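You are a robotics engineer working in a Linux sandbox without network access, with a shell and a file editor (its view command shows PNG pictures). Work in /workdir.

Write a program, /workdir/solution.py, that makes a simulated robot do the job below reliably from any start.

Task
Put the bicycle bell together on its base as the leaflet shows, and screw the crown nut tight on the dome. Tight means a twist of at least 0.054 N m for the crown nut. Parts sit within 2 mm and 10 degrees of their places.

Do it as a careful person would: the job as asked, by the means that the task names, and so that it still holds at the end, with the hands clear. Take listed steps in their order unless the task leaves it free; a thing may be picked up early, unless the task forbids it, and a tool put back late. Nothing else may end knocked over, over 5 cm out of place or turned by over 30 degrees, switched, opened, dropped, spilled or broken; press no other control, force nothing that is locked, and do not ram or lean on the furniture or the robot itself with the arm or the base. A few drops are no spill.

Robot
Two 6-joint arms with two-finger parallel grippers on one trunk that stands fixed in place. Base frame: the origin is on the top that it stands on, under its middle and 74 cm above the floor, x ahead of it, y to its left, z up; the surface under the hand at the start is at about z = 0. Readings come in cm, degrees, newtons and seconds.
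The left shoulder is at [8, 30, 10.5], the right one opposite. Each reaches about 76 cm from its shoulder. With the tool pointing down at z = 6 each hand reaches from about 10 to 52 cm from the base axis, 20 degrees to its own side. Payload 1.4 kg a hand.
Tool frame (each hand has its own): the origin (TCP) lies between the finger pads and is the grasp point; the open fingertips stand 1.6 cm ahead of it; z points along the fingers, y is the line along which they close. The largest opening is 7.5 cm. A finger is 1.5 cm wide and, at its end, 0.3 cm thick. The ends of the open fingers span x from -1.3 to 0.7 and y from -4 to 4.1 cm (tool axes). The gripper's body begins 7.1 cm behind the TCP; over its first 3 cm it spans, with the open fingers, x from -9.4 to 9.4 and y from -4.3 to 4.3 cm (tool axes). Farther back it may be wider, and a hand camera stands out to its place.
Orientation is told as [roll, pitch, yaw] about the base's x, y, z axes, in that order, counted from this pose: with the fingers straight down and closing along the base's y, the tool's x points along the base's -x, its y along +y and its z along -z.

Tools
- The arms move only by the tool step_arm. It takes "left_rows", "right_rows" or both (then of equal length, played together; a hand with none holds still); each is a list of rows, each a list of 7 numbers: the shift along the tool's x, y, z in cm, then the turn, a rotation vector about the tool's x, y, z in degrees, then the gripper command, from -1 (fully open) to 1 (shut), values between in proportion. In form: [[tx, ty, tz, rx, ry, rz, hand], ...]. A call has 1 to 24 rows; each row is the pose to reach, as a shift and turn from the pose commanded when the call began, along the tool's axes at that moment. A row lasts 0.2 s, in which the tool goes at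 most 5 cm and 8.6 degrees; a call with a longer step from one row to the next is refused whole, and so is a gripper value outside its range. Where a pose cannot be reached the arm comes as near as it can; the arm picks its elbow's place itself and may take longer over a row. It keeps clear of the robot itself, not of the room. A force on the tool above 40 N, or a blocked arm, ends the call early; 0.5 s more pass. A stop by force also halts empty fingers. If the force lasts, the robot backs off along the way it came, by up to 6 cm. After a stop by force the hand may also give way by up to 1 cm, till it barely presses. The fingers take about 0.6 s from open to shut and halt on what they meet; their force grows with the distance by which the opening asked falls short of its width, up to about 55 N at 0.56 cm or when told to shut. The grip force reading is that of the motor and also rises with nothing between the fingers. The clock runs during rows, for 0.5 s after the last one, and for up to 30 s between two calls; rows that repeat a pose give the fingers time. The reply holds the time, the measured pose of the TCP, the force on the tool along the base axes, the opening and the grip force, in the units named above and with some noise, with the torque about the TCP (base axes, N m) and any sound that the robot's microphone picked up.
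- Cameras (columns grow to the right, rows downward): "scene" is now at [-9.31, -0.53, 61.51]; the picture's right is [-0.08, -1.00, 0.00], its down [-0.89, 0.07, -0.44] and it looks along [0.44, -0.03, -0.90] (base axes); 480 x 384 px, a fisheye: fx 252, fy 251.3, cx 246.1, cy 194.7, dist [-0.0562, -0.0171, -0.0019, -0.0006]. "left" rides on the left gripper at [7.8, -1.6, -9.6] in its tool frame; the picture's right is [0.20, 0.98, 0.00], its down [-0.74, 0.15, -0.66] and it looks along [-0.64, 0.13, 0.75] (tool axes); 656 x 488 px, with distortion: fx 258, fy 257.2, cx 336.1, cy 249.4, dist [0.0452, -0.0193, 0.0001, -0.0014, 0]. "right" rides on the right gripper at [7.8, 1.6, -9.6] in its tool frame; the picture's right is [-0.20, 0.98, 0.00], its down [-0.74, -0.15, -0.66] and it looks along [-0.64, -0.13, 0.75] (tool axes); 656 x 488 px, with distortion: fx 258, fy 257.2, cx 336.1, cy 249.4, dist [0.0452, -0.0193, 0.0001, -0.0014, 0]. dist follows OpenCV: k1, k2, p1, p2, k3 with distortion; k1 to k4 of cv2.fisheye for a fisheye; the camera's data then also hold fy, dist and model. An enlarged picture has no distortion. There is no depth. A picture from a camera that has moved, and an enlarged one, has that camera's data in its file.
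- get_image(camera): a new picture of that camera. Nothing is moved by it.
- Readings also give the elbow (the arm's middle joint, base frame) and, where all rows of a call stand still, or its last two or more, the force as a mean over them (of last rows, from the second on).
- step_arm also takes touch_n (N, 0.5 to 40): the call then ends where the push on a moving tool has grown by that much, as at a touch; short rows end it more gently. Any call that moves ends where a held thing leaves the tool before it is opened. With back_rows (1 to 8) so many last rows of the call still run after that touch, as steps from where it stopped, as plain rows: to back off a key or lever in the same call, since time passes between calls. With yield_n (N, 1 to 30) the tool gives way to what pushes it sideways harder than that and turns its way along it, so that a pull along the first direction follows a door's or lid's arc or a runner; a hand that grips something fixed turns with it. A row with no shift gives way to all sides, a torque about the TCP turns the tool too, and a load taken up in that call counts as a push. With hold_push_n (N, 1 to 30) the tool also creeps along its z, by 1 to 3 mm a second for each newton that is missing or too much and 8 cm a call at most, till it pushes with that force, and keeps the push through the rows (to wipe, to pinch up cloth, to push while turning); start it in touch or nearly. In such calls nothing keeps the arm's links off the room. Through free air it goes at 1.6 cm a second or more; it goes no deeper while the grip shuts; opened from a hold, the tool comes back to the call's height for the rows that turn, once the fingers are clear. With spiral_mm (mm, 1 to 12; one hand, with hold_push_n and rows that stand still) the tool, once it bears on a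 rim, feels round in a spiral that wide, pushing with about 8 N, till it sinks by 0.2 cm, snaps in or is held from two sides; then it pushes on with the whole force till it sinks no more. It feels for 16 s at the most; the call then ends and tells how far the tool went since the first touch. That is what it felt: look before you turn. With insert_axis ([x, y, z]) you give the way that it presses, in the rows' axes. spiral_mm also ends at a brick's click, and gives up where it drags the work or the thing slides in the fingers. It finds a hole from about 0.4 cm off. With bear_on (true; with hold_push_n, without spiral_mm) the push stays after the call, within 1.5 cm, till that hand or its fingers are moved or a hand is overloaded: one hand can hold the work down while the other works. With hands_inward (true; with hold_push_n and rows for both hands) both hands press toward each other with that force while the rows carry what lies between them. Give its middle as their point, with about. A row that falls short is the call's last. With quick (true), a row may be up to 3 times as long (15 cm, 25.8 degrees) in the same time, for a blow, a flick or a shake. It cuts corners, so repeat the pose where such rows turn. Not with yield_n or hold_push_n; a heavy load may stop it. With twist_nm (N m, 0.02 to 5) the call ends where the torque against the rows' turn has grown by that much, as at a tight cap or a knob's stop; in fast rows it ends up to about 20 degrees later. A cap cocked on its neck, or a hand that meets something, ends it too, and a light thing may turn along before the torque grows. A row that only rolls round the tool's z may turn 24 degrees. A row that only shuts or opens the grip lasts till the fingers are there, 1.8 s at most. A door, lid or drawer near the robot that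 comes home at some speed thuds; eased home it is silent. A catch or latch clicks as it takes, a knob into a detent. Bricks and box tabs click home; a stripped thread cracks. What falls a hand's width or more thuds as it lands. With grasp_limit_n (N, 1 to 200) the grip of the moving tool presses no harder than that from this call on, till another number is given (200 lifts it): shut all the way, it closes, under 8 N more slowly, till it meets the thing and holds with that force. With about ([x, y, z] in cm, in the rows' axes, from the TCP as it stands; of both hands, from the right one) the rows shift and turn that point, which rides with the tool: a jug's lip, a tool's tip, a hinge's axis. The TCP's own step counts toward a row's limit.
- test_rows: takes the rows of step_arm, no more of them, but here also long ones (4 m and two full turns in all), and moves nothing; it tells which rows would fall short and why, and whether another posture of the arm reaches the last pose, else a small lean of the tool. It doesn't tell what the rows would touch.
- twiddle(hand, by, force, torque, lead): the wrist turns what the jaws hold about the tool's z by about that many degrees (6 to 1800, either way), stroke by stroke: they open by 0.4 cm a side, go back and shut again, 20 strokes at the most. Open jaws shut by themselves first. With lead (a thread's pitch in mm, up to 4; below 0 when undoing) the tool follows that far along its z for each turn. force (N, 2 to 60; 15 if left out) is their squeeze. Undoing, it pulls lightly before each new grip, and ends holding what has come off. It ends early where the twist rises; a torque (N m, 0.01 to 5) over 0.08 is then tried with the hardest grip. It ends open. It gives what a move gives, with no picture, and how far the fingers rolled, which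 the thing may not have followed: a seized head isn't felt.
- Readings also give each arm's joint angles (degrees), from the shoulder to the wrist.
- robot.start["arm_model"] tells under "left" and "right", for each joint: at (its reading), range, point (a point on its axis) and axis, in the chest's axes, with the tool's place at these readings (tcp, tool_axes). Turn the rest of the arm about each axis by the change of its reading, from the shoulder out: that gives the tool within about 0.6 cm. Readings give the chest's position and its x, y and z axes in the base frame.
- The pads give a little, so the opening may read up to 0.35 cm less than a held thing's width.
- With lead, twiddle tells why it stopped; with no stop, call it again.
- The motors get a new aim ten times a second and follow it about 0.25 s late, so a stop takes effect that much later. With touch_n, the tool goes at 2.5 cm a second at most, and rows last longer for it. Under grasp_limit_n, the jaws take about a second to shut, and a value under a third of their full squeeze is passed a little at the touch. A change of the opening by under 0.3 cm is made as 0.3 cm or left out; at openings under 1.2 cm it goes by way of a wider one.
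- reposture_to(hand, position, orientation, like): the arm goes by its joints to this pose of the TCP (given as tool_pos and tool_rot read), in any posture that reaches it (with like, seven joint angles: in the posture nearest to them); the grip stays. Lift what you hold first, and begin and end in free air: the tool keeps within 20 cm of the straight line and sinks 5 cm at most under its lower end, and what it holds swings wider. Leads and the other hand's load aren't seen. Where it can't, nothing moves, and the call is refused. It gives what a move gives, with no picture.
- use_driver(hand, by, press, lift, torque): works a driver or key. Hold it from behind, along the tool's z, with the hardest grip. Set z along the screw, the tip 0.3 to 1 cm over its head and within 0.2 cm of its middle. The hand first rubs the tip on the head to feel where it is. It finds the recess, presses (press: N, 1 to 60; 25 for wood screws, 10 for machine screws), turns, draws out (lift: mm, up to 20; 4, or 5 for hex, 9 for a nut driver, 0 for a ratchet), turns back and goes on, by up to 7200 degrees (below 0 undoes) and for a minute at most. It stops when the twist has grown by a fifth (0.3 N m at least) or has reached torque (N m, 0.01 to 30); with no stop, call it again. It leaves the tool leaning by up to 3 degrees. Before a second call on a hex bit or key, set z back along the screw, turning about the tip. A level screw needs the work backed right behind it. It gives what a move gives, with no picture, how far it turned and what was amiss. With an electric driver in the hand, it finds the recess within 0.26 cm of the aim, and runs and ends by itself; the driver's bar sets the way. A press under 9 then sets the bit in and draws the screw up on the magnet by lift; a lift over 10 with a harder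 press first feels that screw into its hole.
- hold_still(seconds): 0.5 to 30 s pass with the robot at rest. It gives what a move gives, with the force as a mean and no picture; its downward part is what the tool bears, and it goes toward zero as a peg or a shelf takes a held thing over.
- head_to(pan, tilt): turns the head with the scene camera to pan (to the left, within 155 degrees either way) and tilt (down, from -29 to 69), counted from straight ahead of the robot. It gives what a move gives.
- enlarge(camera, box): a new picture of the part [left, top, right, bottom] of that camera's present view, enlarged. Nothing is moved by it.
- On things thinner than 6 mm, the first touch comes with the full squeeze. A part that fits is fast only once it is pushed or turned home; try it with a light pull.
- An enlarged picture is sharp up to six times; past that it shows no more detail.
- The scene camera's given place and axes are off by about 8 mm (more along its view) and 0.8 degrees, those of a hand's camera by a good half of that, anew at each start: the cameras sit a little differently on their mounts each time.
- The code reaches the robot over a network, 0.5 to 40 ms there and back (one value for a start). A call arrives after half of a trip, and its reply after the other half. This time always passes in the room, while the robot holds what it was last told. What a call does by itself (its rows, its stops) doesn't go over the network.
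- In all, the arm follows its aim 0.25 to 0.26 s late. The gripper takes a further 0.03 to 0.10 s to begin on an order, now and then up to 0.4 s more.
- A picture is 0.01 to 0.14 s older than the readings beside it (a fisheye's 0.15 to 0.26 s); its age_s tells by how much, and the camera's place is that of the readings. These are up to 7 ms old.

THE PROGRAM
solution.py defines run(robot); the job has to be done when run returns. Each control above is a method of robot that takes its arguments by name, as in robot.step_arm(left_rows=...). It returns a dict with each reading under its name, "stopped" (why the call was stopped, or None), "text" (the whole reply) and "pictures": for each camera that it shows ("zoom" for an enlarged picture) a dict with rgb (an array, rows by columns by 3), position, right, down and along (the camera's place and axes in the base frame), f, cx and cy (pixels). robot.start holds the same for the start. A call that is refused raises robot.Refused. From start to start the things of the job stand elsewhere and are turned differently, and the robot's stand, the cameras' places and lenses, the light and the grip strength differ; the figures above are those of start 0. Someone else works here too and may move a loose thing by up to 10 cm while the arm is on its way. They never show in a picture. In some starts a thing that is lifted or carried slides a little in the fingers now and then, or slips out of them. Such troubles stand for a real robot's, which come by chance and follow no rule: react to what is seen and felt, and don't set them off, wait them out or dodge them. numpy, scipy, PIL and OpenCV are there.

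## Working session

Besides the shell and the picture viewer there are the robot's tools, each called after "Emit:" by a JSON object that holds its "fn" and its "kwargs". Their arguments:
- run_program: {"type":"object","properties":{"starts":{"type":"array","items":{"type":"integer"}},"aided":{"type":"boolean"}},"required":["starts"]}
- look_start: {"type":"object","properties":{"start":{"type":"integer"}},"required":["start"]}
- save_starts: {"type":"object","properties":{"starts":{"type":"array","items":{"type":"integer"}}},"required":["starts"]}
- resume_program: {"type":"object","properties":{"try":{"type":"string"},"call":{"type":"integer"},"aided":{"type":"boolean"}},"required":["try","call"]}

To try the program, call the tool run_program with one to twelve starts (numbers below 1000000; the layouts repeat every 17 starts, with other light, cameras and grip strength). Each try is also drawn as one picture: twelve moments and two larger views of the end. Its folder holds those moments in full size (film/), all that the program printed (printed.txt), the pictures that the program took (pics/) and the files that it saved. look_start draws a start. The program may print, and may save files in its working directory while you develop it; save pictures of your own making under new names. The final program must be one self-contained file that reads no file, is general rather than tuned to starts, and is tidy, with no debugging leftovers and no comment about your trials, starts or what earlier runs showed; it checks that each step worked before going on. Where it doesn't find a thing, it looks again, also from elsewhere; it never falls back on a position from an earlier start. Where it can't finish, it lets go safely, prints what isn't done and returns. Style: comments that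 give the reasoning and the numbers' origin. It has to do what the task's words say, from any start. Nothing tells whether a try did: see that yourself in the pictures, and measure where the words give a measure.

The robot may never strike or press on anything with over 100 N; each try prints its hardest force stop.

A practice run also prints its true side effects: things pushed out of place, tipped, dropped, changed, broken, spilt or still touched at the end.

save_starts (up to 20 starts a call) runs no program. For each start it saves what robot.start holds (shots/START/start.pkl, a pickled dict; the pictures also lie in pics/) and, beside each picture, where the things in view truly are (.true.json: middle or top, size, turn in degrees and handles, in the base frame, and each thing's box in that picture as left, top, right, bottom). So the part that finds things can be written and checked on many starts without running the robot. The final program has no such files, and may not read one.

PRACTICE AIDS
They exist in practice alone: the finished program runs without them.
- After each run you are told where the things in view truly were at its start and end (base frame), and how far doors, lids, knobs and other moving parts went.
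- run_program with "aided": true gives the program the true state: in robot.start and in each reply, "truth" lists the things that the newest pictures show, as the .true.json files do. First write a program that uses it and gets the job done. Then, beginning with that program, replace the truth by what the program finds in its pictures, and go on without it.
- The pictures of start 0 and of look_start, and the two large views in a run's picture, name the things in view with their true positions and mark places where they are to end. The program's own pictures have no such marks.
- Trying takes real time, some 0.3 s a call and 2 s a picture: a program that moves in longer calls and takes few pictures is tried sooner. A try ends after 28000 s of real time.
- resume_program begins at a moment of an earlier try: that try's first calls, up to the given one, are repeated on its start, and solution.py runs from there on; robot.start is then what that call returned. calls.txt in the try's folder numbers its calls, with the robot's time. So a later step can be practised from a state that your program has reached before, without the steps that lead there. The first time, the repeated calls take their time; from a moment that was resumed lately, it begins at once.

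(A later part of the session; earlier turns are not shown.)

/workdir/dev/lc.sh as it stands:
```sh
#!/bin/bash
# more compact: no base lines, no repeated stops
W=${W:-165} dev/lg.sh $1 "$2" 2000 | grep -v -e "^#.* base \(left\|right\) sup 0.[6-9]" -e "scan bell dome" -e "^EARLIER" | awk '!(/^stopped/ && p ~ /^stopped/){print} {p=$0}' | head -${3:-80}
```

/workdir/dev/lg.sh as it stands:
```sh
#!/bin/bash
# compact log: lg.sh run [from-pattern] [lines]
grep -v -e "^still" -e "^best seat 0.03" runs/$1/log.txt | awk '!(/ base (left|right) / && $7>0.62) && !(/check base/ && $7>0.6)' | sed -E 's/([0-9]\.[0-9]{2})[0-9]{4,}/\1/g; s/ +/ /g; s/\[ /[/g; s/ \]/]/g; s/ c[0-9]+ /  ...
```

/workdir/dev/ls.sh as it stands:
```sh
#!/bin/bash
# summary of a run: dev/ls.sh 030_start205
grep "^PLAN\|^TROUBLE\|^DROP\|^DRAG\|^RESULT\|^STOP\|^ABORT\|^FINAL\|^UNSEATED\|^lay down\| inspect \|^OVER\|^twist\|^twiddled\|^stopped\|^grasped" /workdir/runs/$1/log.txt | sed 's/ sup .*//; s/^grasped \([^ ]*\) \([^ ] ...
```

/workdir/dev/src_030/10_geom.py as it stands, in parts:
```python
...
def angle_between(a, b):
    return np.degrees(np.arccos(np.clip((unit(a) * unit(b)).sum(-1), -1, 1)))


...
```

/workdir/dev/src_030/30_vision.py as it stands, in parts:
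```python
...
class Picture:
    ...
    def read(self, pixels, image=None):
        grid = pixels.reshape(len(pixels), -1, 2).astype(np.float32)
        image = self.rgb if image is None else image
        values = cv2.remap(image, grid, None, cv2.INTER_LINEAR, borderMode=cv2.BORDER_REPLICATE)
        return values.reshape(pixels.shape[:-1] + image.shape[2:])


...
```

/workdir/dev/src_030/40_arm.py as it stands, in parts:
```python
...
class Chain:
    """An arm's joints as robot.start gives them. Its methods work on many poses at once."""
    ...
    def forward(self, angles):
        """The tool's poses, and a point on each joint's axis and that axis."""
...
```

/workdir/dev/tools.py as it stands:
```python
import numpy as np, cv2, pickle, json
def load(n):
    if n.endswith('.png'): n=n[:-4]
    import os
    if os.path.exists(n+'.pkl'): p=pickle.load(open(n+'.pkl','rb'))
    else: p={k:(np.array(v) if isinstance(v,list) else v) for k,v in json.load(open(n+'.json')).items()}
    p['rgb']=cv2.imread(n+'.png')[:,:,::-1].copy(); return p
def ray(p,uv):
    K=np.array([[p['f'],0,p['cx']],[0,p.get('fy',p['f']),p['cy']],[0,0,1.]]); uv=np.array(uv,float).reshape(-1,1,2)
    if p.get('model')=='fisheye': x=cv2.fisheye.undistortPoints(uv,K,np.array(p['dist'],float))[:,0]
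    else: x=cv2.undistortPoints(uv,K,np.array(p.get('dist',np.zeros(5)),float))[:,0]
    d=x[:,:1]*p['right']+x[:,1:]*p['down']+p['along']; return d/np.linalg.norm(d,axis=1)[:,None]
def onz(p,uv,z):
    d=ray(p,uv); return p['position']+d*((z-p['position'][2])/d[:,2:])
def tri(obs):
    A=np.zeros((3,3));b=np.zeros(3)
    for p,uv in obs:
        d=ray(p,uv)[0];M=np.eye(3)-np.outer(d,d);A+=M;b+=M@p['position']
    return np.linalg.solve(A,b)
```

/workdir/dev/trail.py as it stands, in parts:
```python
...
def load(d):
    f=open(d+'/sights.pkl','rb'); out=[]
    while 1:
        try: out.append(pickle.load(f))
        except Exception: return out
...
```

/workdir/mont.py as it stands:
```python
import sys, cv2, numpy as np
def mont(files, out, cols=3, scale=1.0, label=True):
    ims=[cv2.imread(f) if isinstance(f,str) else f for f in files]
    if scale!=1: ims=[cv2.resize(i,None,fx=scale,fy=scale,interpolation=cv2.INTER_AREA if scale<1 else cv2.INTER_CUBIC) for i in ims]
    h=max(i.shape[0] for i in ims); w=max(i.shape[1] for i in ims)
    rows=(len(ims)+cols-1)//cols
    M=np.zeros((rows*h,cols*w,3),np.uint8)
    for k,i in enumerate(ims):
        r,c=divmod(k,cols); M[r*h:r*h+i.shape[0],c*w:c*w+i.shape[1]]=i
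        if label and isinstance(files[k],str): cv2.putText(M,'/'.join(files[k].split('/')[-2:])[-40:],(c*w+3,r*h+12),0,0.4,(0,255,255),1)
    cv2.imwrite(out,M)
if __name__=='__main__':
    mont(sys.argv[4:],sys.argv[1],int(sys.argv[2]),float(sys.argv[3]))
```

View /tmp/m.png

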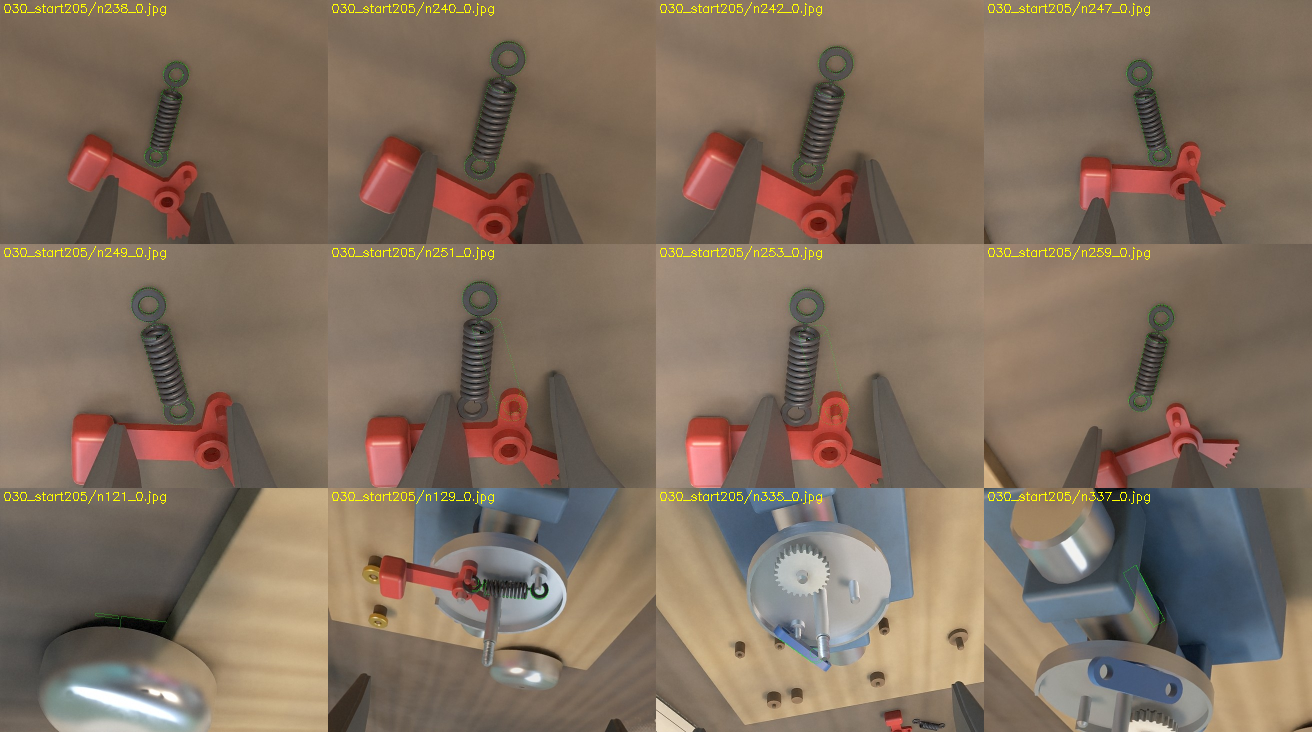

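```bash
cd /workdir; for r in 208 207 209; do echo == $r; W=140 dev/ls.sh 030_start$r | awk '!($0==p){print} {p=$0}' | head -52; done
```

```text
== 208
PLAN of bench [(4, 3, 1), (5, 3, 1), (6, 1, 1), (7, 2, 1), (8, 3, 1)]
#28 t85 c40 inspect rotor arm 2.07 t0
PLAN rotor arm right m3.44 sl0.0 pl1.40 as0.00 [16.78 -5.36 0.02] t0 [ -0. -10. 154.] [ 0. -10. 88.] [0.05 0. 0.85]
grasped 1.01 1.11
DROP at row 11 of 18 [26.79 -2.81 12.74] pics 52
TROUBLE rotor arm dropped on purpose
#38 t132 c54 inspect rotor arm 1.70 t0
PLAN rotor arm left m1.92 sl0.0 pl0.70 as0.00 [27.7 -2.1 0.93] t0 [ 0. -30. -67.] [ 0. -30. -92.] [0.15 0. 0.89]
grasped 1.03 1.11
DROP at row 12 of 12 [32.99 -2.34 13.28] pics 70
TROUBLE rotor arm dropped on purpose
#48 t200 c89 inspect rotor arm 1.03 t1
RESULT rotor arm ok pics 99
#54 t223 c93 inspect first striker ring 1.48 t0
PLAN first striker ring right m3.44 sl0.0 pl1.40 as0.00 [ 26.41 -16.75 1.73] t0 [-0. -5. 89.] [ 0. -5. 85.] [ 0.02 0. -0.04]
grasped 1.21 1.3
DROP at row 5 of 14 [ 27.7 -14.8 13.84] pics 117
TROUBLE first striker ring dropped on purpose
#65 t270 c105 inspect first striker ring 1.73 t0
DRAG first striker ring right [ 28.39 -14.88 2.88] [2.12 2.12 0. ]
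#72 t320 c117 inspect first striker ring 1.60 t0
PLAN first striker ring right m3.16 sl0.0 pl1.28 as0.00 [ 28.77 -13.39 0.92] t0 [-0. -0. 21.] [ 0. 0. 115.] [0. 0. 0.06]
grasped 1.19 1.3
DROP at row 4 of 23 [ 28.91 -13.54 13.21] pics 149
TROUBLE first striker ring dropped on purpose
#83 t375 c135 inspect first striker ring 1.49 t0
PLAN first striker ring right m3.16 sl0.0 pl1.40 as0.00 [ 29.01 -13.44 0.93] t0 [ 0. -0. 118.] [ 0. 0. 115.] [0. 0. 0.06]
grasped 1.21 1.3
DROP at row 9 of 12 [33.14 -1.46 13.5 ] pics 169
TROUBLE first striker ring dropped on purpose
#96 t438 c155 inspect first striker ring 1.42 t0
PLAN first striker ring left m2.83 sl0.0 pl0.93 as0.00 [48.83 10.75 0.02] t0 [ -0. -5. -112.] [ 0. -5. -95.] [0.01 0. 0.06]
TROUBLE first striker ring the first striker ring isn't where it was seen
#103 t482 c169 inspect first striker ring 1.57 t0
PLAN first striker ring left m2.05 sl0.0 pl0.55 as-0.07 [49.33 9.08 0.04] t0 [ 0. 0. -121.] [ 0. 0. 40.] [ 0. -0.07 0.06]
grasped 1.19 1.3
FINAL first striker ring [-0.29 0.17 -0.39 2.29 3.98 0. ] 0.5439427428906751
TROUBLE first striker ring the first striker ring doesn't sit in its place
#156 t604 c214 inspect first striker ring 1.14 t38
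PLAN first striker ring right m-4.32 sl0.04 pl0.43 as-0.13 [32.96 -1.45 8.79] t38 [ 2. 37. 144.] TURN [-0.12 -0.13 0.15]
TROUBLE first striker ring the first striker ring isn't where it was seen
#175 t681 c240 inspect first striker ring 0.80 t90
PLAN first striker ring left m-4.03 sl0.25 pl0.16 as0.00 [33.15 -1.07 7.74] t90 [-25. 33. 9.] TURN [0.18 0. 0.05]
TROUBLE first striker ring the first striker ring isn't where it was seen
#191 t753 c265 inspect first striker ring 1.49 t13
PLAN first striker ring right m0.11 sl0.25 pl0.43 as-0.13 [33.62 -1.17 7.24] t13 [-12. -9. 52.] [ 0. -5. 85.] [ 0.02 -0.14 -0.04]
TROUBLE first striker ring the fingers don't get around the first striker ring
#204 t832 c293 inspect first striker ring 1.40 t13
PLAN first striker ring left m0.22 sl0.25 pl0.43 as-0.13 [33.62 -1.17 7.23] t13 [ 13. -11. -108.] [ 0. -10. -95.] [ 0.02 -0.13 0.06]
TROUBLE first striker ring the fingers don't get around the first striker ring
#217 t897 c316 inspect first striker ring 1.49 t13
PLAN first striker ring right m0.08 sl0.25 pl0.37 as0.10 [33.61 -1.17 7.24] t13 [-13. 1. 77.] [ 0. 0. 115.] [0. 0.1 0.06]
== 207
PLAN of bench [(4, 3, 1), (5, 3, 1), (6, 1, 1), (7, 2, 1), (8, 3, 1)]
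#28 t78 c42 inspect rotor arm -0.02 t0
#30 t115 c61 inspect rotor arm 1.89 t0
PLAN rotor arm right m3.58 sl0.0 pl1.40 as0.00 [10.4 -7.35 0.03] t0 [-0. -5. 73.] [ 0. -5. 90.] [0.03 0. 0.85]
grasped 1.04 1.11
DROP at row 8 of 14 [19.73 -3.07 12.73] pics 68
TROUBLE rotor arm dropped on purpose
#41 t178 c81 inspect rotor arm 1.87 t0
DRAG rotor arm left [19.97 -1.61 4.41] [1.15 2.77 0. ]
#48 t234 c98 inspect rotor arm 1.15 t126
PLAN rotor arm left m-9.08 sl0.0 pl1.40 as0.00 [21.06 -3.32 2.14] t126 [ 0. -6. -160.] TURN [-0. -0.26 1.3 ]
grasped 4.21 4.31
lay down rotor arm [27.99 23.01 5.49] 64.87018970526469
#59 t297 c113 inspect rotor arm 0.81 t84
PLAN rotor arm right m-0.23 sl0.0 pl1.40 as0.00 [28.34 27.77 0.49] t84 [ 1. -34. 88.] TURN [-0. -0.23 0.96]
grasped 4.21 4.31
lay down rotor arm [ 15.65 -23.04 2.38] 12.590576389086161
#69 t350 c125 inspect rotor arm 2.06 t0
PLAN rotor arm right m3.58 sl0.0 pl1.40 as0.00 [ 15.68 -23.19 0.03] t0 [ 0. -5. 19.] [ 0. -5. 90.] [0.03 0. 0.85]
PLAN rotor arm right m3.16 sl0.0 pl1.40 as0.00 [ 15.68 -23.19 0.03] t0 [ 0. -5. 109.] [-0. -5. -0.] [0. 0.03 0.85]
PLAN rotor arm right m2.96 sl0.0 pl1.40 as0.00 [ 15.68 -23.19 0.03] t0 [ -0. 0. -71.] [ 0. 0. -0.] [0. 0. 0.85]
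PLAN rotor arm right m2.92 sl0.0 pl1.40 as0.00 [ 15.68 -23.19 0.03] t0 [ 0. -30. 19.] [ -0. -30. 90.] [0.15 0. 0.89]
DRAG rotor arm right [ 17.16 -22.64 3.53] [2.77 1.15 0. ]
#76 t414 c144 inspect rotor arm 1.19 t82
PLAN rotor arm right m-0.20 sl0.0 pl1.40 as0.00 [ 15.55 -23.81 0.5 ] t82 [ 1. 32. -37.] TURN [0. 0.23 0.96]
grasped 4.21 4.31
lay down rotor arm [27.99 20.88 2.24] 16.8298776904583
#88 t488 c159 inspect rotor arm 2.05 t0
PLAN rotor arm left m3.52 sl0.0 pl1.40 as0.00 [28.25 21.39 0.03] t0 [ -0. -10. -2.] [ 0. -10. -90.] [0.05 0. 0.85]
grasped 1.01 1.11
DROP at row 4 of 23 [28.17 21.67 12.1 ] pics 170
TROUBLE rotor arm dropped on purpose
#99 t547 c178 inspect rotor arm 1.91 t0
PLAN rotor arm left m3.03 sl0.0 pl1.40 as0.00 [28.51 21.56 0.03] t0 [ -0. -10. -90.] [ 0. -10. -0.] [0. 0.05 0.85]
grasped 4.21 4.31
DROP at row 24 of 24 [27.8 -2.11 13.48] pics 188
TROUBLE rotor arm dropped on purpose
#110 t613 c216 inspect rotor arm -0.03 t180
#112 t630 c223 inspect rotor arm 1.25 t0
RESULT rotor arm ok pics 219
#119 t655 c228 inspect first striker ring 1.48 t0
PLAN first striker ring right m3.55 sl0.0 pl1.40 as0.00 [ 21.74 -15.51 1.72] t0 [ 0. -5. -19.] [ 0. -5. 89.] [ 0.02 0. -0.04]
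grasped 1.2 1.3
DROP at row 2 of 26 [ 21.82 -15.43 9.28] pics 237
TROUBLE first striker ring dropped on purpose
#131 t710 c244 inspect first striker ring 1.73 t0
DRAG first striker ring right [ 25.47 -14.81 2.88] [1.15 2.77 0. ]
#139 t761 c260 inspect first striker ring 1.37 t0
PLAN first striker ring right m3.28 sl0.0 pl1.40 as0.00 [ 25.54 -13.33 0.92] t0 [-0. 0. 27.] [ 0. 0. 119.] [0. 0. 0.06]
grasped 1.2 1.3
DROP at row 11 of 24 [26.87 -9.66 14.13] pics 269
TROUBLE first striker ring dropped on purpose
== 209
PLAN of bench [(7, 2, 1), (8, 2, 1), (0, 3, 0), (1, 2, 0), (2, 2, 0), (3, 2, 0), (4, 2, 0), (5, 2, 0)]
#27 t76 c40 inspect bell dome 1.33 t0
PLAN bell dome right m3.84 sl0.0 pl1.40 as0.00 [ 31.12 -31.92 0.02] t0 [ 0. -0. 63.] [ 0. 0. 90.] [0. 0. 0.17]
grasped 5.69 5.8
DROP at row 4 of 16 [ 31.03 -31.95 11.82] pics 50
TROUBLE bell dome dropped on purpose
#37 t118 c47 inspect bell dome 1.23 t0
DRAG bell dome right [ 36.87 -31.84 3.75] [-1.15 -2.77 0. ]
#43 t148 c56 inspect bell dome 1.15 t0
PLAN bell dome right m3.83 sl0.0 pl1.40 as0.00 [ 35.78 -32.96 0.01] t0 [ 0. -0. -48.] [ 0. 0. 90.] [0. 0. 0.17]
grasped 5.68 5.8
DROP at row 5 of 31 [ 35.54 -32.93 13.05] pics 82
TROUBLE bell dome dropped on purpose
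#53 t189 c66 inspect bell dome 1.03 t180
PLAN bell dome right m-9.92 sl0.0 pl1.40 as0.00 [ 34.55 -32.7 2.16] t180 [ -0. -40. 41.] TURN [-0.24 0. 0.84]
grasped 5.7 5.8
lay down bell dome [24.59 11.98 5.52] 84.3318708651554
#63 t238 c77 inspect bell dome 0.96 t180
PLAN bell dome left m-9.92 sl0.0 pl1.40 as0.00 [30.31 12.41 2.15] t180 [ 0. -40. -82.] TURN [-0.24 0. 0.84]
grasped 5.68 5.8
lay down bell dome [26.72 13.25 5.48] 84.46799331145218
#73 t288 c85 inspect bell dome 0.92 t180
PLAN bell dome left m-9.92 sl0.0 pl1.40 as0.00 [23.33 8.08 2.16] t180 [ 0. -40. -5.] TURN [-0.24 0. 0.84]
grasped 5.68 5.8
lay down bell dome [17.1 8.91 5.51] 84.37680547007479
#87 t342 c102 inspect bell dome 0.56 t180
PLAN bell dome left m-9.92 sl0.0 pl1.40 as0.00 [12.1 5.03 2.17] t180 [ -0. -40. -49.] TURN [-0.24 0. 0.84]
grasped 5.71 5.8
lay down bell dome [26.71 13.26 5.48] 84.54572054751692
#97 t393 c112 inspect bell dome 0.94 t180
PLAN bell dome left m-9.92 sl0.0 pl1.40 as0.00 [23.78 7.9 2.16] t180 [ -0. -40. -88.] TURN [-0.24 0. 0.84]
grasped 5.72 5.8
lay down bell dome [24.91 11.09 5.52] 84.70558111514109
#107 t439 c128 inspect bell dome 0.67 t180
PLAN bell dome left m-9.92 sl0.0 pl1.40 as0.00 [29.38 15.12 2.17] t180 [ -0. -40. -52.] TURN [-0.24 0. 0.84]
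grasped 5.68 5.8
lay down bell dome [26.76 13.32 5.49] 84.03260976677284
#117 t501 c140 inspect bell dome 0.97 t180
PLAN bell dome left m-9.92 sl0.0 pl1.40 as0.00 [23.51 7.45 2.17] t180 [ -0. -40. -48.] TURN [-0.24 0. 0.84]
grasped 5.7 5.8
lay down bell dome [32.23 17.38 5.51] 84.36933771923518
#129 t552 c156 inspect bell dome 0.58 t180
PLAN bell dome right m-9.92 sl0.0 pl1.40 as0.00 [31.3 12.08 2.17] t180 [ -0. -40. 91.] TURN [-0.24 0. 0.84]
grasped 5.69 5.8
lay down bell dome [24.59 11.99 5.52] 84.54647426739129
#143 t616 c169 inspect bell dome -0.02 t152
#145 t633 c177 inspect bell dome 0.97 t180
PLAN bell dome left m-9.92 sl0.0 pl1.40 as0.00 [34.91 17.59 2.16] t180 [ -0. -40. -40.] TURN [-0.24 0. 0.84]
grasped 5.71 5.8
lay down bell dome [26.69 13.21 5.51] 84.52155451996161
#155 t681 c188 inspect bell dome 1.06 t180
PLAN bell dome right m-9.92 sl0.0 pl1.40 as0.00 [24.09 8.55 2.16] t180 [ -0. -40. 48.] TURN [-0.24 0. 0.84]
```

```bash
cd /workdir; W=170 dev/lc.sh 030_start208 "^#103" 110 | grep -v "slide\|orient" | tail -52; echo; W=260 dev/lc.sh 030_start207 "^#69" 30 | grep -v truth | head -16
```

```text
#157 t604 rival crown nut 0.23 t152 sup 0.49 n 340 [0.31 -0.17 1.08 -172.54 -9.03 43.73]
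stand by right 5.62 35.08
#160 t623 watch first striker ring sup 0.77 n 509 [0.02 -0.08 -0.08 0.11 -0.41 -0.]
PLAN first striker ring right m-4.32 sl0.04 pl0.43 as-0.13 [32.96 -1.45 8.79] t38 [2. 37. 144.] TURN [-0.12 -0.13 0.15]
 truth [('lever spring', ([41.7, 17.0, 0.3], -139.0, [3.2, 0.7, 0.6], 243)), ('striker ring', ([33.0, -0.6, 8.9], -177.0, [1.3, 1.3, 0.4], 243))] pics 243
lag [0.22 -0.03 -0.4 0.2 0.24 -0.08]
stand by left 6.22 43.88
#163 t650 watch first striker ring sup 0.82 n 358 [0.01 -0. 0. 0.69 -0.23 -0.]
#166 t653 watch first striker ring sup 0.86 n 392 [0.01 0. 0.01 -0.2 -0.25 -0.]
 miss [-0.04 -0.32 -1.17] False 0.0
#169 t656 watch first striker ring sup 0.87 n 401 [-0. -0. -0. -0.18 0.13 -0.]
 miss [0.04 -0.12 -0.98] False 0.0
#172 t662 watch first striker ring sup 0.28 n 314 [0.23 -0.02 -0.1 -0.41 -0.88 -0.]
TROUBLE first striker ring the first striker ring isn't where it was seen
 truth [('lever spring', ([41.7, 17.0, 0.3], -139.0, [3.2, 0.7, 0.6], 251)), ('striker ring', ([33.3, -0.1, 7.7], 115.0, [1.3, 1.3, 0.4], 251))] pics 251
#175 t681 inspect first striker ring 0.80 t90 sup 0.77 n 200 [0.12 0.45 -0.67 52.16 87.08 81.54]
#176 t681 rival crown nut -0.01 t147 sup 0.37 n 367 [0.14 -0.74 1.64 -154.94 -2.18 34.32]
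stand by right 4.85 30.11
#179 t700 watch first striker ring sup 0.75 n 342 [-0. -0.03 -0.02 0.13 0.58 -0.]
PLAN first striker ring left m-4.03 sl0.25 pl0.16 as0.00 [33.15 -1.07 7.74] t90 [-25. 33. 9.] TURN [0.18 0. 0.05]
 truth [('lever spring', ([41.7, 17.0, 0.3], -139.0, [3.2, 0.7, 0.6], 265)), ('striker ring', ([33.3, -0.1, 7.7], 114.0, [1.3, 1.3, 0.4], 265))] pics 265
stand by right 6.52 30.38
#182 t727 watch first striker ring sup 0.66 n 277 [0.01 0.01 -0. 0.22 0.17 0.]
#185 t729 watch first striker ring sup 0.67 n 302 [0.02 -0.06 -0.02 -1.26 -0.21 0.]
 miss [0.05 0.03 -1.08] False 0.0
#188 t735 watch first striker ring sup 0.43 n 419 [-0.11 -0.22 0.15 1.87 1.56 0.]
TROUBLE first striker ring the first striker ring isn't where it was seen
 truth [('lever spring', ([41.7, 17.0, 0.3], -139.0, [3.2, 0.7, 0.6], 271)), ('striker ring', ([33.7, -0.2, 7.6], 122.0, [1.3, 1.3, 0.4], 271))] pics 271
#191 t753 inspect first striker ring 1.49 t13 sup 0.88 n 289 [0.31 -0.05 0.23 -5.17 -11.91 5.5]
#192 t753 rival crown nut 0.21 t11 sup 0.55 n 142 [-0.24 -0.98 -0.08 -5.14 -9.43 5.29]
stand by right 7.02 30.20
#195 t772 watch first striker ring sup 0.82 n 486 [-0.03 -0.06 -0.07 0.09 0.24 0.]
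PLAN first striker ring right m0.11 sl0.25 pl0.43 as-0.13 [33.62 -1.17 7.24] t13 [-12. -9. 52.] [0. -5. 85.] [0.02 -0.14 -0.04]
 truth [('lever spring', ([41.7, 17.0, 0.3], -139.0, [3.2, 0.7, 0.6], 285)), ('striker ring', ([33.6, -0.3, 7.4], 108.0, [1.3, 1.3, 0.4], 285))] pics 285
stand by left 4.51 33.60
#198 t804 watch first striker ring sup 0.56 n 231 [-0.09 -0.02 -0.01 -0.04 -0.07 -0.]
#201 t811 watch first striker ring sup 0.55 n 251 [-0.09 -0.01 -0.02 -0.08 -0.08 -0.]
 miss [-0.12 -0.22 -1.47] True 0.0
TROUBLE first striker ring the fingers don't get around the first striker ring
 truth [('lever spring', ([41.7, 17.0, 0.3], -139.0, [3.2, 0.7, 0.6], 289)), ('striker ring', ([33.6, -0.3, 7.4], 108.0, [1.3, 1.3, 0.4], 289))] pics 289
#204 t832 inspect first striker ring 1.40 t13 sup 0.85 n 294 [0.16 0.19 0.22 -6.02 -11.54 14.12]
#205 t832 rival crown nut 0.21 t30 sup 0.48 n 375 [0.52 2.93 0.71 29.24 -5.81 -8.93]
stand by right 5.04 30.15
#208 t846 watch first striker ring sup 0.84 n 530 [-0.06 -0.02 -0.05 0.24 -0.14 0.]
PLAN first striker ring left m0.22 sl0.25 pl0.43 as-0.13 [33.62 -1.17 7.23] t13 [13. -11. -108.] [0. -10. -95.] [0.02 -0.13 0.06]
 truth [('lever spring', ([41.7, 17.0, 0.3], -139.0, [3.2, 0.7, 0.6], 303)), ('striker ring', ([33.6, -0.3, 7.4], 108.0, [1.3, 1.3, 0.4], 303))] pics 303
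stand by right 2.97 30.32
#211 t871 watch first striker ring sup 0.81 n 462 [-0. -0. 0. -0.31 0.03 0.]
#214 t878 watch first striker ring sup 0.82 n 468 [0. -0.01 -0. -0.1 0.03 -0.]
 miss [0.02 -0. -1.37] True 0.0
TROUBLE first striker ring the fingers don't get around the first striker ring
 truth [('lever spring', ([41.7, 17.0, 0.3], -139.0, [3.2, 0.7, 0.6], 307)), ('striker ring', ([33.6, -0.3, 7.4], 108.0, [1.3, 1.3, 0.4], 307))] pics 307

#69 t350 inspect rotor arm 2.06 t0 sup 0.93 n 375 [-0.25 0.72 0.04 0.04 0.02 19.28]
PLAN rotor arm right m3.58 sl0.0 pl1.40 as0.00 [15.68 -23.19 0.03] t0 [0. -5. 19.] [0. -5. 90.] [0.03 0. 0.85]
oracle right hand would fall short: row 6, 7, 8, 9, 10, 11, 12, 13, 14, 15, 16 (row 6: the arm would meet the robot's body; short by 0.3 cm and 8.0 degrees; another posture of the arm reaches the last pose)
oracle right hand would fall short: row 8, 9, 10, 11, 12, 13, 14, 15, 16, 17, 18, 19, 20 (row 8: the arm would meet the robot's body; short by 0.1 cm and 7.0 degrees; another posture of the arm reaches the last pose)
oracle right hand would fall short: row 12, 13, 14, 15, 16, 17, 18, 19, 20, 21 (row 12: the arm would meet the robot's body; short by 0.1 cm and 7.0 degrees; another posture of the arm reaches the last pose)
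oracle right hand would fall short: row 1 (row 1: the arm would meet the robot's body; short by 1.6 cm and 0.0 degrees; no clear posture reaches the last pose from here; it does with the tool turned by [-14.0, -5.0, -2.0] degrees about the base axes)
PLAN rotor arm right m3.16 sl0.0 pl1.40 as0.00 [15.68 -23.19 0.03] t0 [0. -5. 109.] [-0. -5. -0.] [0. 0.03 0.85]
oracle right hand would fall short: row 2, 3, 4, 5, 6, 7, 8, 9, 10, 11, 12, 13, 14, 15, 16, 17 (row 2: the arm would meet the robot's body; short by 0.2 cm and 7.0 degrees; no clear posture reaches the last pose from here; it does with the tool turned by [-14.
oracle right hand would fall short: row 4, 5, 6, 7, 8, 9, 10, 11, 12, 13, 14, 15, 16, 17, 18, 19, 20 (row 4: the arm would meet the robot's body; short by 0.1 cm and 4.0 degrees; no clear posture reaches the last pose from here; it does with the tool turned by
oracle right hand would fall short: row 7, 8, 9, 10, 11, 12, 13, 14, 15, 16, 17, 18, 19, 20, 21, 22 (row 7: the arm would meet the robot's body; short by 0.1 cm and 3.0 degrees; no clear posture reaches the last pose from here; it does with the tool turned by 
oracle right hand would fall short: row 12 (row 12: the arm would meet the robot's body; short by 0.6 cm and 0.0 degrees; no clear posture reaches the last pose from here; it does with the tool turned by [-14.0, -5.0, -1.0] degrees about the base axes)
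oracle right hand would fall short: row 16 (row 16: the arm would meet the robot's body; short by 0.4 cm and 0.0 degrees; no clear posture reaches the last pose from here; it does with the tool turned by [-14.0, -5.0, -1.0] degrees about the base axes)
PLAN rotor arm right m2.96 sl0.0 pl1.40 as0.00 [15.68 -23.19 0.03] t0 [-0. 0. -71.] [0. 0. -0.] [0. 0. 0.85]
oracle right hand would fall short: row 7, 8, 9, 10, 11, 12, 13, 14, 15, 16, 17 (row 7: the arm would meet the robot's body; short by 0.1 cm and 5.0 degrees; no clear posture reaches the last pose from here; it does with the tool turned by [-5.0, 14.0, 0.0] de
oracle right hand would fall short: row 10, 11, 12, 13, 14, 15, 16, 17, 18, 19, 20, 21 (row 10: the arm would meet the robot's body; short by 0.0 cm and 7.0 degrees; no clear posture reaches the last pose from here; it does with the tool turned by [-5.0, 14.0,
oracle right hand would fall short: row 22, 23 (row 22: the arm would meet the robot's body; short by 1.7 cm and 0.0 degrees; no clear posture reaches the last pose from here; it does with the tool turned by [-5.0, 14.0, 0.0] degrees about the base axes)
```

```bash
cd /workdir; W=170 dev/lc.sh 030_start208 "^#103" 110 | grep -v "slide\|orient" | head -42; ls runs/030_start208/n1[45]*jpg
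```

```text
#103 t482 inspect first striker ring 1.57 t0 sup 0.87 n 343 [-0. 0.43 0.07 -0. -0.07 -1.17]
#104 t482 rival crown nut 0.41 t180 sup 0.56 n 375 [0.86 0.07 -0.2 -179.86 -6.48 -0.06]
PLAN first striker ring left m2.05 sl0.0 pl0.55 as-0.07 [49.33 9.08 0.04] t0 [0. 0. -121.] [0. 0. 40.] [0. -0.07 0.06]
 truth [('lever spring', ([41.7, 17.0, 0.3], -139.0, [3.2, 0.7, 0.6], 195)), ('striker ring', ([49.0, 9.9, 0.2], -2.0, [1.3, 1.3, 0.4], 195))] pics 195
#106 t502 part first striker ring sup 0.82 n 365 [0.49 0.19 0. -0.01 -0. 4.51]
#108 t506 part first striker ring sup 0.85 n 365 [0.02 -0.01 -0.06 -0.01 -0.01 0.54]
 miss [-0.07 0.14 -1.08] False 0.15
#110 t512 part first striker ring sup 0.86 n 365 [0. -0.01 -0.01 -0.01 -0.01 -0.74]
 miss [-0.11 0.16 -0.08] False 0.15
#112 t514 part first striker ring sup 0.87 n 365 [-0.02 0.01 0.02 -0.01 -0.01 0.5]
 miss [0. 0.09 0.06] False 0.15
 touch [-0.04 -0.09 -0.12] [-0.05 -0.04 0.3] [1.9 -0.5 5.7]
grasped 1.19 1.3 [-0.09 -0.01 -0.05 -0.2 -0.1 -0.13]
stand by right 4.50 35.28
#115 t532 watch first striker ring sup 0.81 n 491 [0.23 -0.27 -0.05 0.07 -0.02 -0.]
#116 t532 watch first striker ring sup 0.81 n 495 [0.06 -0.01 -0.05 0.09 0.21 -0.]
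 at [-0.35 0.03 -2.58] 1.33 in hand [0.06 -0.01 -0.05 0.12 0.2 -0.18] lag [0.04 -0.04 0.01] [-0.7 -0.1 -1.3] 1.19
#119 t546 watch first striker ring sup 0.81 n 489 [0.05 -0.03 -0. 0.02 -0.11 -0.]
 at [-0.06 0.01 -2.61] 0.14 in hand [-0. 0. -0. 0.08 0.04 -0.1] lag [0.08 -0.06 0.06] [-2. 2.1 -0.2] 1.19
#122 t552 watch first striker ring sup 0.81 n 494 [-0.01 -0.1 -0. 0.16 -0.17 0.]
 at [-0.01 0.06 -0.78] 0.25 in hand [0. 0. -0.01 0.18 -0.06 -0.08] lag [-0.1 -0.06 -0.01] [0.5 1. 0.3] 1.19
#125 t555 watch first striker ring sup 0.80 n 493 [-0.05 -0.02 0. 0.13 -0.02 0.]
 at [0.03 0.03 -0.73] 0.37 in hand [-0. -0. 0.01 0.11 0. 0.06] lag [-0.08 -0.02 0.02] [0.2 -0.6 0.5] 1.19
#128 t556 watch first striker ring sup 0.79 n 491 [-0.02 -0.01 0.03 -0.11 -0.21 0.]
 at [0.05 -0.01 -0.47] 0.48 in hand [-0. 0. 0. -0.15 -0.19 -0.01] lag [-0.11 -0. 0.14] [0.2 -1.3 2.6] 1.19
#131 t558 watch first striker ring sup 0.80 n 482 [0.03 -0. 0.02 -0.06 0.14 -0.]
 at [0.05 -0.02 -0.42] 0.39 in hand [0. 0. 0. -0.02 0.15 -0.02] lag [-0.19 0. 0.24] [0.7 -0.6 4.6] 1.19
#134 t562 watch first striker ring sup 0.80 n 476 [0.05 0.01 0.01 0.2 0.1 0.]
 at [0.09 0.01 -0.4] 0.40 in hand [0. 0.01 -0.01 0.21 0.06 -0.06] lag [-0.29 -0.04 0.34] [1.6 -0.2 5.5] 1.19
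#137 t566 watch first striker ring sup 0.81 n 476 [-0.06 -0.03 0.01 0.02 0.06 0.]
 at [0.06 0.03 -0.41] 0.67 in hand [-0. -0. 0.01 0.02 0.03 0.02] lag [-0.31 -0.01 0.4] [1.7 -0.7 5.6] 1.19
#140 t568 watch first striker ring sup 0.80 n 476 [-0.02 -0.01 0.04 -0.18 -0. 0.]
 at [0.07 0.03 -0.37] 0.74 in hand [-0.01 -0. 0.01 -0.13 -0.01 0.02] lag [-0.37 -0.02 0.49] [0.7 -0.4 9.1] 1.19
#143 t569 watch first striker ring sup 0.83 n 477 [-0.07 0.01 -0. 0.19 0.14 0.]
 at [0.06 0.04 -0.4] 0.91 in hand [0. 0. -0.01 0.18 0.11 0.05] lag [-0.37 -0.02 0.56] [-1.4 0.3 5.4] 1.19
#146 t573 watch first striker ring sup 0.80 n 477 [0.01 -0.02 0.01 -0.33 0.05 0.]
 at [0.02 0.04 -0.37] 1.04 in hand [0. -0. -0. -0.3 0.01 -0.02] lag [-0.4 -0.05 0.51] [1. -0.5 8.8] 1.19
#149 t577 watch first striker ring sup 0.80 n 478 [0.04 -0.01 0. 0.12 -0.03 0.]
 at [0.01 0.05 -0.37] 1.43 in hand [0. 0. -0.01 0.12 -0.05 -0.02] lag [-0.45 -0.12 0.53] [0.4 -0.4 9.4] 1.19
#152 t581 watch first striker ring sup 0.54 n 262 [-0.29 0.17 -0.39 2.29 3.98 0.]
#153 t581 watch first striker ring sup 0.55 n 261 [-0.29 0.17 -0.4 2.72 4.23 0.]
FINAL first striker ring [-0.29 0.17 -0.39 2.29 3.98 0.] 0.54
runs/030_start208/n140_0.jpg
runs/030_start208/n140_1.jpg
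runs/030_start208/n152_0.jpg
runs/030_start208/n152_1.jpg
runs/030_start208/n153_0.jpg
runs/030_start208/n153_1.jpg
runs/030_start208/n156_0.jpg
```

```bash
cd /workdir; grep -n "^twiddled" runs/030_start211/log.txt | cut -c1-150; n=$(grep -n "^twiddled" runs/030_start211/log.txt | head -4 | tail -1 | cut -d: -f1); sed -n "$((n-6)),$((n+130))p" runs/030_start211/log.txt | grep -v "^twist\|slide\|^still" | sed -E 's/([0-9]\.[0-9]{2})[0-9]{4,}/\1/g; s/ +/ /g' | cut -c1-150 | head -84
```

```text
333:twiddled fingers rolled: 720.0; strokes: 5 height 0.3471454195321648 -60.44889339824492 2.21
351:twiddled fingers rolled: 720.0; strokes: 5 height 0.21317724371722235 -58.73284720915942 2.21
363:twiddled fingers rolled: 720.0; strokes: 5 height 0.06811370934363836 -57.67763590829556 2.2
381:twiddled fingers rolled: 492.0; strokes: 5; stopped: the twist at the wrist rose to the torque asked for height -0.009796868041794582 39.058287641
 miss [-0.05 0.01 -0.04] False 0.0
#218 t792 c216 orient left sup 0.90 n 204 [-0.04 -0.02 -0.03 -0.01 0.03 -0.06]
#219 t792 c216 base left sup 0.79 n 176 [-0.02 0.01 0.04 -0.05 0.14 -0.09]
#220 t792 c216 orient right sup 0.83 n 252 [ 0.05 -0.02 -0.15 0.17 0.03 -0.03]
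#221 t792 c216 base right sup 0.74 n 212 [ 0.02 0.09 -0.05 0.02 0.04 -0.11]
#222 t792 c216 watch crown nut sup 0.77 n 333 [-0.01 -0.01 -0.01 0.21 -0.15 0. ]
twiddled fingers rolled: 492.0; strokes: 5; stopped: the twist at the wrist rose to the torque asked for height -0.00 39.05 2.18
#223 t798 c216 orient left sup 0.91 n 203 [ 0.04 0.07 -0.04 0.01 -0.05 0.13]
#224 t798 c217 base left sup 0.79 n 177 [-0. 0.03 0.03 -0.06 0.13 -0.01]
#225 t798 c217 orient right sup 0.83 n 254 [ 0.05 -0.02 -0.14 0.18 0.03 -0.03]
#226 t798 c217 base right sup 0.73 n 212 [ 0.02 0.09 -0.05 0.02 0.03 -0.1 ]
#227 t798 c217 watch crown nut sup 0.79 n 344 [-0.01 0.01 -0.02 0.69 0.24 -0. ]
 miss [0.02 0.09 0.01] False 0.0
#228 t804 c217 orient left sup 0.92 n 204 [-0.01 0. -0.03 0.04 -0.07 0.08]
#229 t804 c217 base left sup 0.81 n 173 [-0.01 0.01 0.03 -0.03 0.11 -0.02]
#230 t804 c217 orient right sup 0.83 n 254 [ 0.05 -0.02 -0.13 0.16 0.01 -0.03]
#231 t804 c217 base right sup 0.73 n 212 [ 0.02 0.08 -0.04 0.02 0.03 -0.1 ]
#232 t804 c218 watch crown nut sup 0.80 n 343 [ 0. -0.01 0.01 -0.42 -0.44 -0. ]
 miss [0.02 0. 0.02] False 0.0
#233 t811 c218 orient left sup 0.91 n 205 [-0.01 -0. -0.01 0.06 -0.04 0.06]
#234 t811 c218 base left sup 0.81 n 166 [-0.01 0.01 0.05 -0.06 0.15 -0.05]
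#235 t811 c218 orient right sup 0.84 n 252 [ 0.06 -0.03 -0.14 0.18 0.02 -0.01]
#236 t811 c218 base right sup 0.74 n 211 [ 0.02 0.08 -0.04 0.02 0.03 -0.09]
#237 t811 c218 watch crown nut sup 0.78 n 360 [-0.01 0.01 -0.02 1. 0.29 -0. ]
 miss [-0.01 0.04 0.06] False 0.0
tight False
#238 t916 c219 orient left sup 0.87 n 186 [-0.05 -0.01 -0.04 0.12 0. -0.07]
#239 t916 c219 base left sup 0.78 n 145 [ 0.01 0.01 0.01 -0.04 0.1 -0.12]
#240 t916 c219 orient right sup 0.84 n 254 [-0.02 -0.01 -0.17 0.18 -0.05 -0.07]
#241 t916 c219 base right sup 0.69 n 212 [ 0.02 0.17 -0.08 0.03 0.04 -0.32]
#242 t916 c219 watch crown nut sup 0.73 n 341 [ 0.01 0. 0.01 -0.2 -0.56 -0. ]
 miss [-0.04 0.06 -0.06] False 0.0
#243 t923 c219 orient left sup 0.85 n 186 [-0.04 -0.02 -0.03 0.03 -0.05 -0.03]
#244 t923 c219 base left sup 0.79 n 149 [ 0.01 0. 0.01 -0.14 0.05 -0.2 ]
#245 t923 c219 orient right sup 0.84 n 254 [-0. -0.02 -0.17 0.22 -0.03 -0.05]
#246 t923 c219 base right sup 0.70 n 212 [ 0.02 0.17 -0.08 0.03 0.03 -0.3 ]
#247 t923 c220 watch crown nut sup 0.74 n 343 [ 0. -0. 0. -0.27 0.13 -0. ]
 miss [-0.03 0.01 -0.06] False 0.0
#248 t930 c220 orient left sup 0.89 n 190 [ 0.01 0.06 -0.03 0.03 -0.09 0.09]
#249 t930 c220 base left sup 0.77 n 151 [ 0.01 0.01 0. -0.05 0.05 -0.12]
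#250 t930 c220 orient right sup 0.83 n 254 [-0. -0.02 -0.17 0.18 -0.06 -0.06]
#251 t930 c220 base right sup 0.69 n 212 [ 0.02 0.15 -0.07 0.03 0.03 -0.29]
#252 t930 c220 watch crown nut sup 0.76 n 346 [ 0. 0.01 0.02 0.12 -0.33 -0. ]
 miss [ 0.11 -0.02 -0.09] False 0.0
#253 t936 c220 orient left sup 0.89 n 191 [-0.01 -0.01 0. -0.02 -0.06 0.2 ]
#254 t936 c220 base left sup 0.77 n 152 [ 0. 0.01 0.02 -0.04 0.02 -0.08]
#255 t936 c220 orient right sup 0.83 n 254 [ 0. -0.03 -0.15 0.19 -0.05 -0.05]
#256 t936 c221 base right sup 0.69 n 212 [ 0.02 0.15 -0.07 0.03 0.03 -0.29]
#257 t936 c221 watch crown nut sup 0.76 n 320 [ 0.01 -0.01 -0. -0.58 -0.66 0. ]
 miss [ 0.07 -0.05 0.09] False 0.0
#258 t939 c221 orient left sup 0.88 n 190 [-0.01 -0.02 -0.06 0.04 0.02 0.01]
#259 t939 c221 base left sup 0.78 n 154 [ 0.01 0. -0.01 -0.02 0.06 -0.18]
#260 t939 c221 orient right sup 0.84 n 254 [ 0.01 -0.03 -0.16 0.2 -0.05 -0.04]
#261 t939 c221 base right sup 0.69 n 212 [ 0.03 0.15 -0.07 0.03 0.02 -0.28]
#262 t939 c221 watch crown nut sup 0.75 n 335 [-0.01 0.01 0. 0.68 0.54 0. ]
 miss [ 0. 0.01 -0.06] False 0.0
tight False
#263 t1052 c222 orient left sup 0.85 n 196 [ 0.04 -0.04 -0.03 0.06 0.17 -0.31]
#264 t1052 c222 base left sup 0.73 n 138 [ 0. -0.03 -0.05 -0.06 0.03 -0.05]
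#265 t1052 c222 orient right sup 0.83 n 254 [-0.02 0.03 -0.2 0.18 -0.09 -0.18]
#266 t1052 c222 base right sup 0.59 n 210 [ 0.07 0.26 -0.11 -0.03 0.12 -1.02]
#267 t1052 c223 watch crown nut sup 0.76 n 394 [ 0.02 0.01 0.01 -0.04 0.99 -0. ]
 miss [ 0.02 -0.07 -0.06] False 0.0
#268 t1059 c223 orient left sup 0.82 n 192 [ 0.02 0.05 -0.01 0.04 -0.02 0.04]
#269 t1059 c223 base left sup 0.75 n 137 [ 0.01 -0.02 -0.05 -0.07 -0.01 0.07]
#270 t1059 c223 orient right sup 0.83 n 253 [-0.01 0.03 -0.2 0.19 -0.09 -0.18]
#271 t1059 c223 base right sup 0.58 n 209 [ 0.08 0.26 -0.12 -0.03 0.11 -1. ]
TROUBLE crown nut the right camera doesn't find the base where it was
 truth [('crown nut', ([33.0, 8.0, 10.2], -9.0, [1.4, 1.4, 1.0], 327))] pics 328
#272 t1071 c223 check base sup 0.73 n 141 [ 0.03 0. -0. 0. -0. -1.59]
#273 t1076 c225 orient left sup 0.83 n 215 [ 0.08 -0.04 -0.09 -0.18 0.17 -0.4 ]
#274 t1076 c229 inspect crown nut 1.09 t0 sup 0.74 n 375 [ 0.01 0.03 -0. -0.06 -0.02 7.93]
#275 t1076 c238 rival second striker ring 0.17 t0 sup 0.40 n 355 [ 0.15 -0.28 0.33 -0.01 -0.01 10.02]
stand by right 5.43 35.14
oracle left hand would fall short: row 8, 9, 10, 11 (row 8: joint 6 at its end (1 is at the shoulder); short by 7.6 cm and 130.0 degrees; another post
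#276 t1093 c238 orient left sup 0.83 n 213 [ 0.01 0.02 -0.06 -0.08 0.1 -0.12]
#277 t1093 c239 base left sup 0.64 n 161 [ 0.01 -0.06 -0.12 -0.06 -0.2 0.01]
#278 t1093 c239 orient right sup 0.87 n 282 [-0.06 0.16 0.09 0.5 -0.6 -0.21]
#279 t1093 c239 base right sup 0.55 n 200 [-0.02 0.48 -0.12 -0.05 -0.31 -0.4 ]
TROUBLE crown nut the right camera doesn't find the base where it was
 truth [('crown nut', ([33.0, 8.0, 10.2], -9.0, [1.4, 1.4, 1.0], 343))] pics 344
#280 t1101 c239 check base sup 0.73 n 141 [ 0.03 -0. -0. 0. -0. -1.6 ]
#281 t1108 c241 orient right sup 0.79 n 139 [ 0.26 0.18 -0.16 -0.38 -0.35 -0.02]
#282 t1108 c246 inspect crown nut 1.04 t0 sup 0.74 n 375 [-0.1 -0.07 0.09 0.01 0.02 27.2 ]
```

```bash
cd /workdir; cat runs/02[6-9]*/log.txt runs/030*/log.txt | grep "check base" | tr -d '[]' | awk '{print $7, $10,$11,$15}' | python3 -c "
import sys,numpy as np
a=np.loadtxt(sys.stdin); print(len(a)); a=a[a[:,0]>.55]
print(np.percentile(a[:,0],[0,1,5,50])); print(np.percentile(np.hypot(a[:,1],a[:,2]),[50,90,95,99,100])); print(np.percentile(abs(a[:,3]),[50,90,95,97,99,100]))"
for r in runs/02[6-9]* runs/030*; do grep "check base" $r/log.txt | tr -d '[]' | awk -v r=$r '{y=$15<0?-$15:$15; if(y>m)m=y} END{printf "%s:%.1f ", substr(r,6), m}'; done; echo
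python3 - <<'E'
exec(open('/workdir/dev/env.py').read())
for p in kit(): print(p.name,np.round(p.rests,2).tolist(), 'min lean',angle_between(p.grips[:,:3,2],-UP).max())
E
```

```text
533
[0.65 0.67 0.69 0.74]
[0.05       0.12497835 0.13416408 0.26079691 0.3324154 ]
[0.05  0.14  0.232 1.6   1.62  3.53 ]
026_start136:0.1 026_start137:0.1 026_start139:0.1 026_start141:0.1 026_start143:0.3 026_start144:0.0 026_start145:0.1 026_start146:0.3 026_start147:0.1 026_start149:0.1 026_start151:0.1 026_start152:0.1 027_start162:0.1 027_start163:0.0 027_start166:0.1 027_start170:0.1 027_start174:0.1 028_start179:0.1 028_start180:0.1 028_start183:0.1 028_start190:0.1 029_start192:0.1 029_start196:0.1 029_start198:0.1 029_start200:0.1 030_start204:0.1 030_start205:0.1 030_start206:0.2 030_start207:0.1 030_start208:0.1 030_start209:0.1 030_start211:1.6 030_start212:3.5 030_start214:0.1 030_start216:0.1 030_start218:0.0 030_start220:0.1 
thumb lever [[0.0, 0.0, 1.0], [-0.17, 0.13, -0.98], [0.19, 0.98, 0.0], [0.11, -0.92, -0.38], [0.21, -0.94, 0.25], [1.0, -0.0, 0.0]] min lean 180.0
lever spring [[0.0, 0.0, 1.0], [-0.0, 0.97, -0.24], [0.0, 0.56, -0.83]] min lean 180.0
double gear [[0.0, 0.0, 1.0], [0.0, -0.0, -1.0], [0.24, 0.97, 0.0]] min lean 180.0
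keeper link [[0.0, 0.0, 1.0], [0.0, -1.0, -0.0]] min lean 180.0
rotor arm [[0.0, 0.0, 1.0], [0.0, -1.0, 0.0], [0.0, -0.81, -0.59], [-0.0, 0.0, -1.0], [-0.5, -0.21, 0.84]] min lean 180.0
first striker ring [[0.0, 0.0, 1.0], [-0.1, 1.0, 0.0]] min lean 180.0
second striker ring [[0.0, 0.0, 1.0], [-0.1, 1.0, 0.0]] min lean 180.0
bell dome [[0.0, 0.0, 1.0], [-0.0, -0.0, -1.0]] min lean 180.0
crown nut [[0.0, 0.0, 1.0], [0.0, 0.0, -1.0], [0.29, -0.96, 0.0]] min lean 180.0
```

```bash
cd /workdir; cat > /tmp/f.py <<'E'
exec(open('/workdir/dev/env.py').read())
f=open('runs/030_start205/sights.pkl','rb'); tr=[]
while True:
    try: s=pickle.load(f); tr+=s[-1]; bell=s[4]
    except EOFError: break
st=pickle.load(open('shots/1/start.pkl','rb'))
c=Chain(st,'left')
for side,a,t in tr:
    if side=='left' and 590<t<660:
        T,P,A=c.forward(a); print(round(t),a.round(0),T[0,:3,3].round(1),Rotation.from_matrix(T[0,:3,:3]@FINGERS_DOWN).as_euler('xyz',degrees=True).round(0),P[0,2:5].round(0).tolist())
print(bell)
cams,name,T,T0=pickle.load(open('runs/030_start205/n003.pkl','rb')); print(name,T.round(2))
E
python3 /tmp/f.py; grep -n "leaflet" runs/030_start205/log.txt | head -3; grep -a "forearm" runs/*/log.txt | cut -c1-60,120-260 | head
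```

```text
597 [ 48.  35.  64.  79.  83. -92.] [36.8 -0.7  9.7] [   2.   -7. -140.] [[18.0, 17.0, 32.0], [34.0, -2.0, 34.0], [37.0, -5.0, 27.0]]
598 [ 54.  39.  60.  79.  82. -97.] [34.2 -5.5  8.9] [   3.   -7. -152.] [[17.0, 15.0, 31.0], [32.0, -5.0, 33.0], [34.0, -9.0, 26.0]]
617 [-18.  -2. 103.  79.  89. -30.] [26.7 38.8 14.3] [ -1.  -0. -12.] [[7.0, 30.0, 37.0], [31.0, 38.0, 38.0], [35.0, 39.0, 31.0]]
618 [-24.  -6. 107.  79.  90. -24.] [24.  39.9 14.1] [-0.  0. -0.] [[5.0, 30.0, 37.0], [28.0, 40.0, 38.0], [32.0, 42.0, 31.0]]
646 [ -44.   13.   99.   68.   84. -105.] [28.6 55.5  8.1] [  1.  -6. -61.] [[12.0, 36.0, 36.0], [30.0, 53.0, 33.0], [32.0, 56.0, 25.0]]
647 [ -44.   13.   97.   72.   84. -105.] [28.2 55.2  9.2] [ -0.  -6. -61.] [[12.0, 36.0, 36.0], [30.0, 53.0, 34.0], [32.0, 56.0, 26.0]]
650 [-24.  -6. 107.  79.  90. -24.] [23.9 40.1 13.9] [-0. -0.  0.] [[5.0, 30.0, 37.0], [28.0, 40.0, 38.0], [32.0, 42.0, 31.0]]
[[ 1.    -0.004  0.    28.166]
 [ 0.004  1.     0.    -6.91 ]
 [ 0.     0.     1.     7.1  ]
 [ 0.     0.     0.     1.   ]]
0.8006806205868544 [[ 1.   -0.   -0.01 27.26]
 [ 0.    1.   -0.   -6.76]
 [ 0.01  0.    1.    9.12]
 [ 0.    0.    0.    1.  ]]
5:#4 t0 c3 leaflet  sup 1.00 n 327 [-1.07  6.98  0.45  0.13  0.31 39.71]
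runs/030_start205/log.txt:stopped ['time_s: 645.5', "left jothe left forearm leant on something, up to 33 N', 'stops so far: 1', 'stopped in row 12 (left hand): the arm was blocked (forearm on somethin
runs/030_start205/log.txt:TROUBLE lever spring the left handblocked (forearm on something outside); the commanded pose is now the measured one)
```

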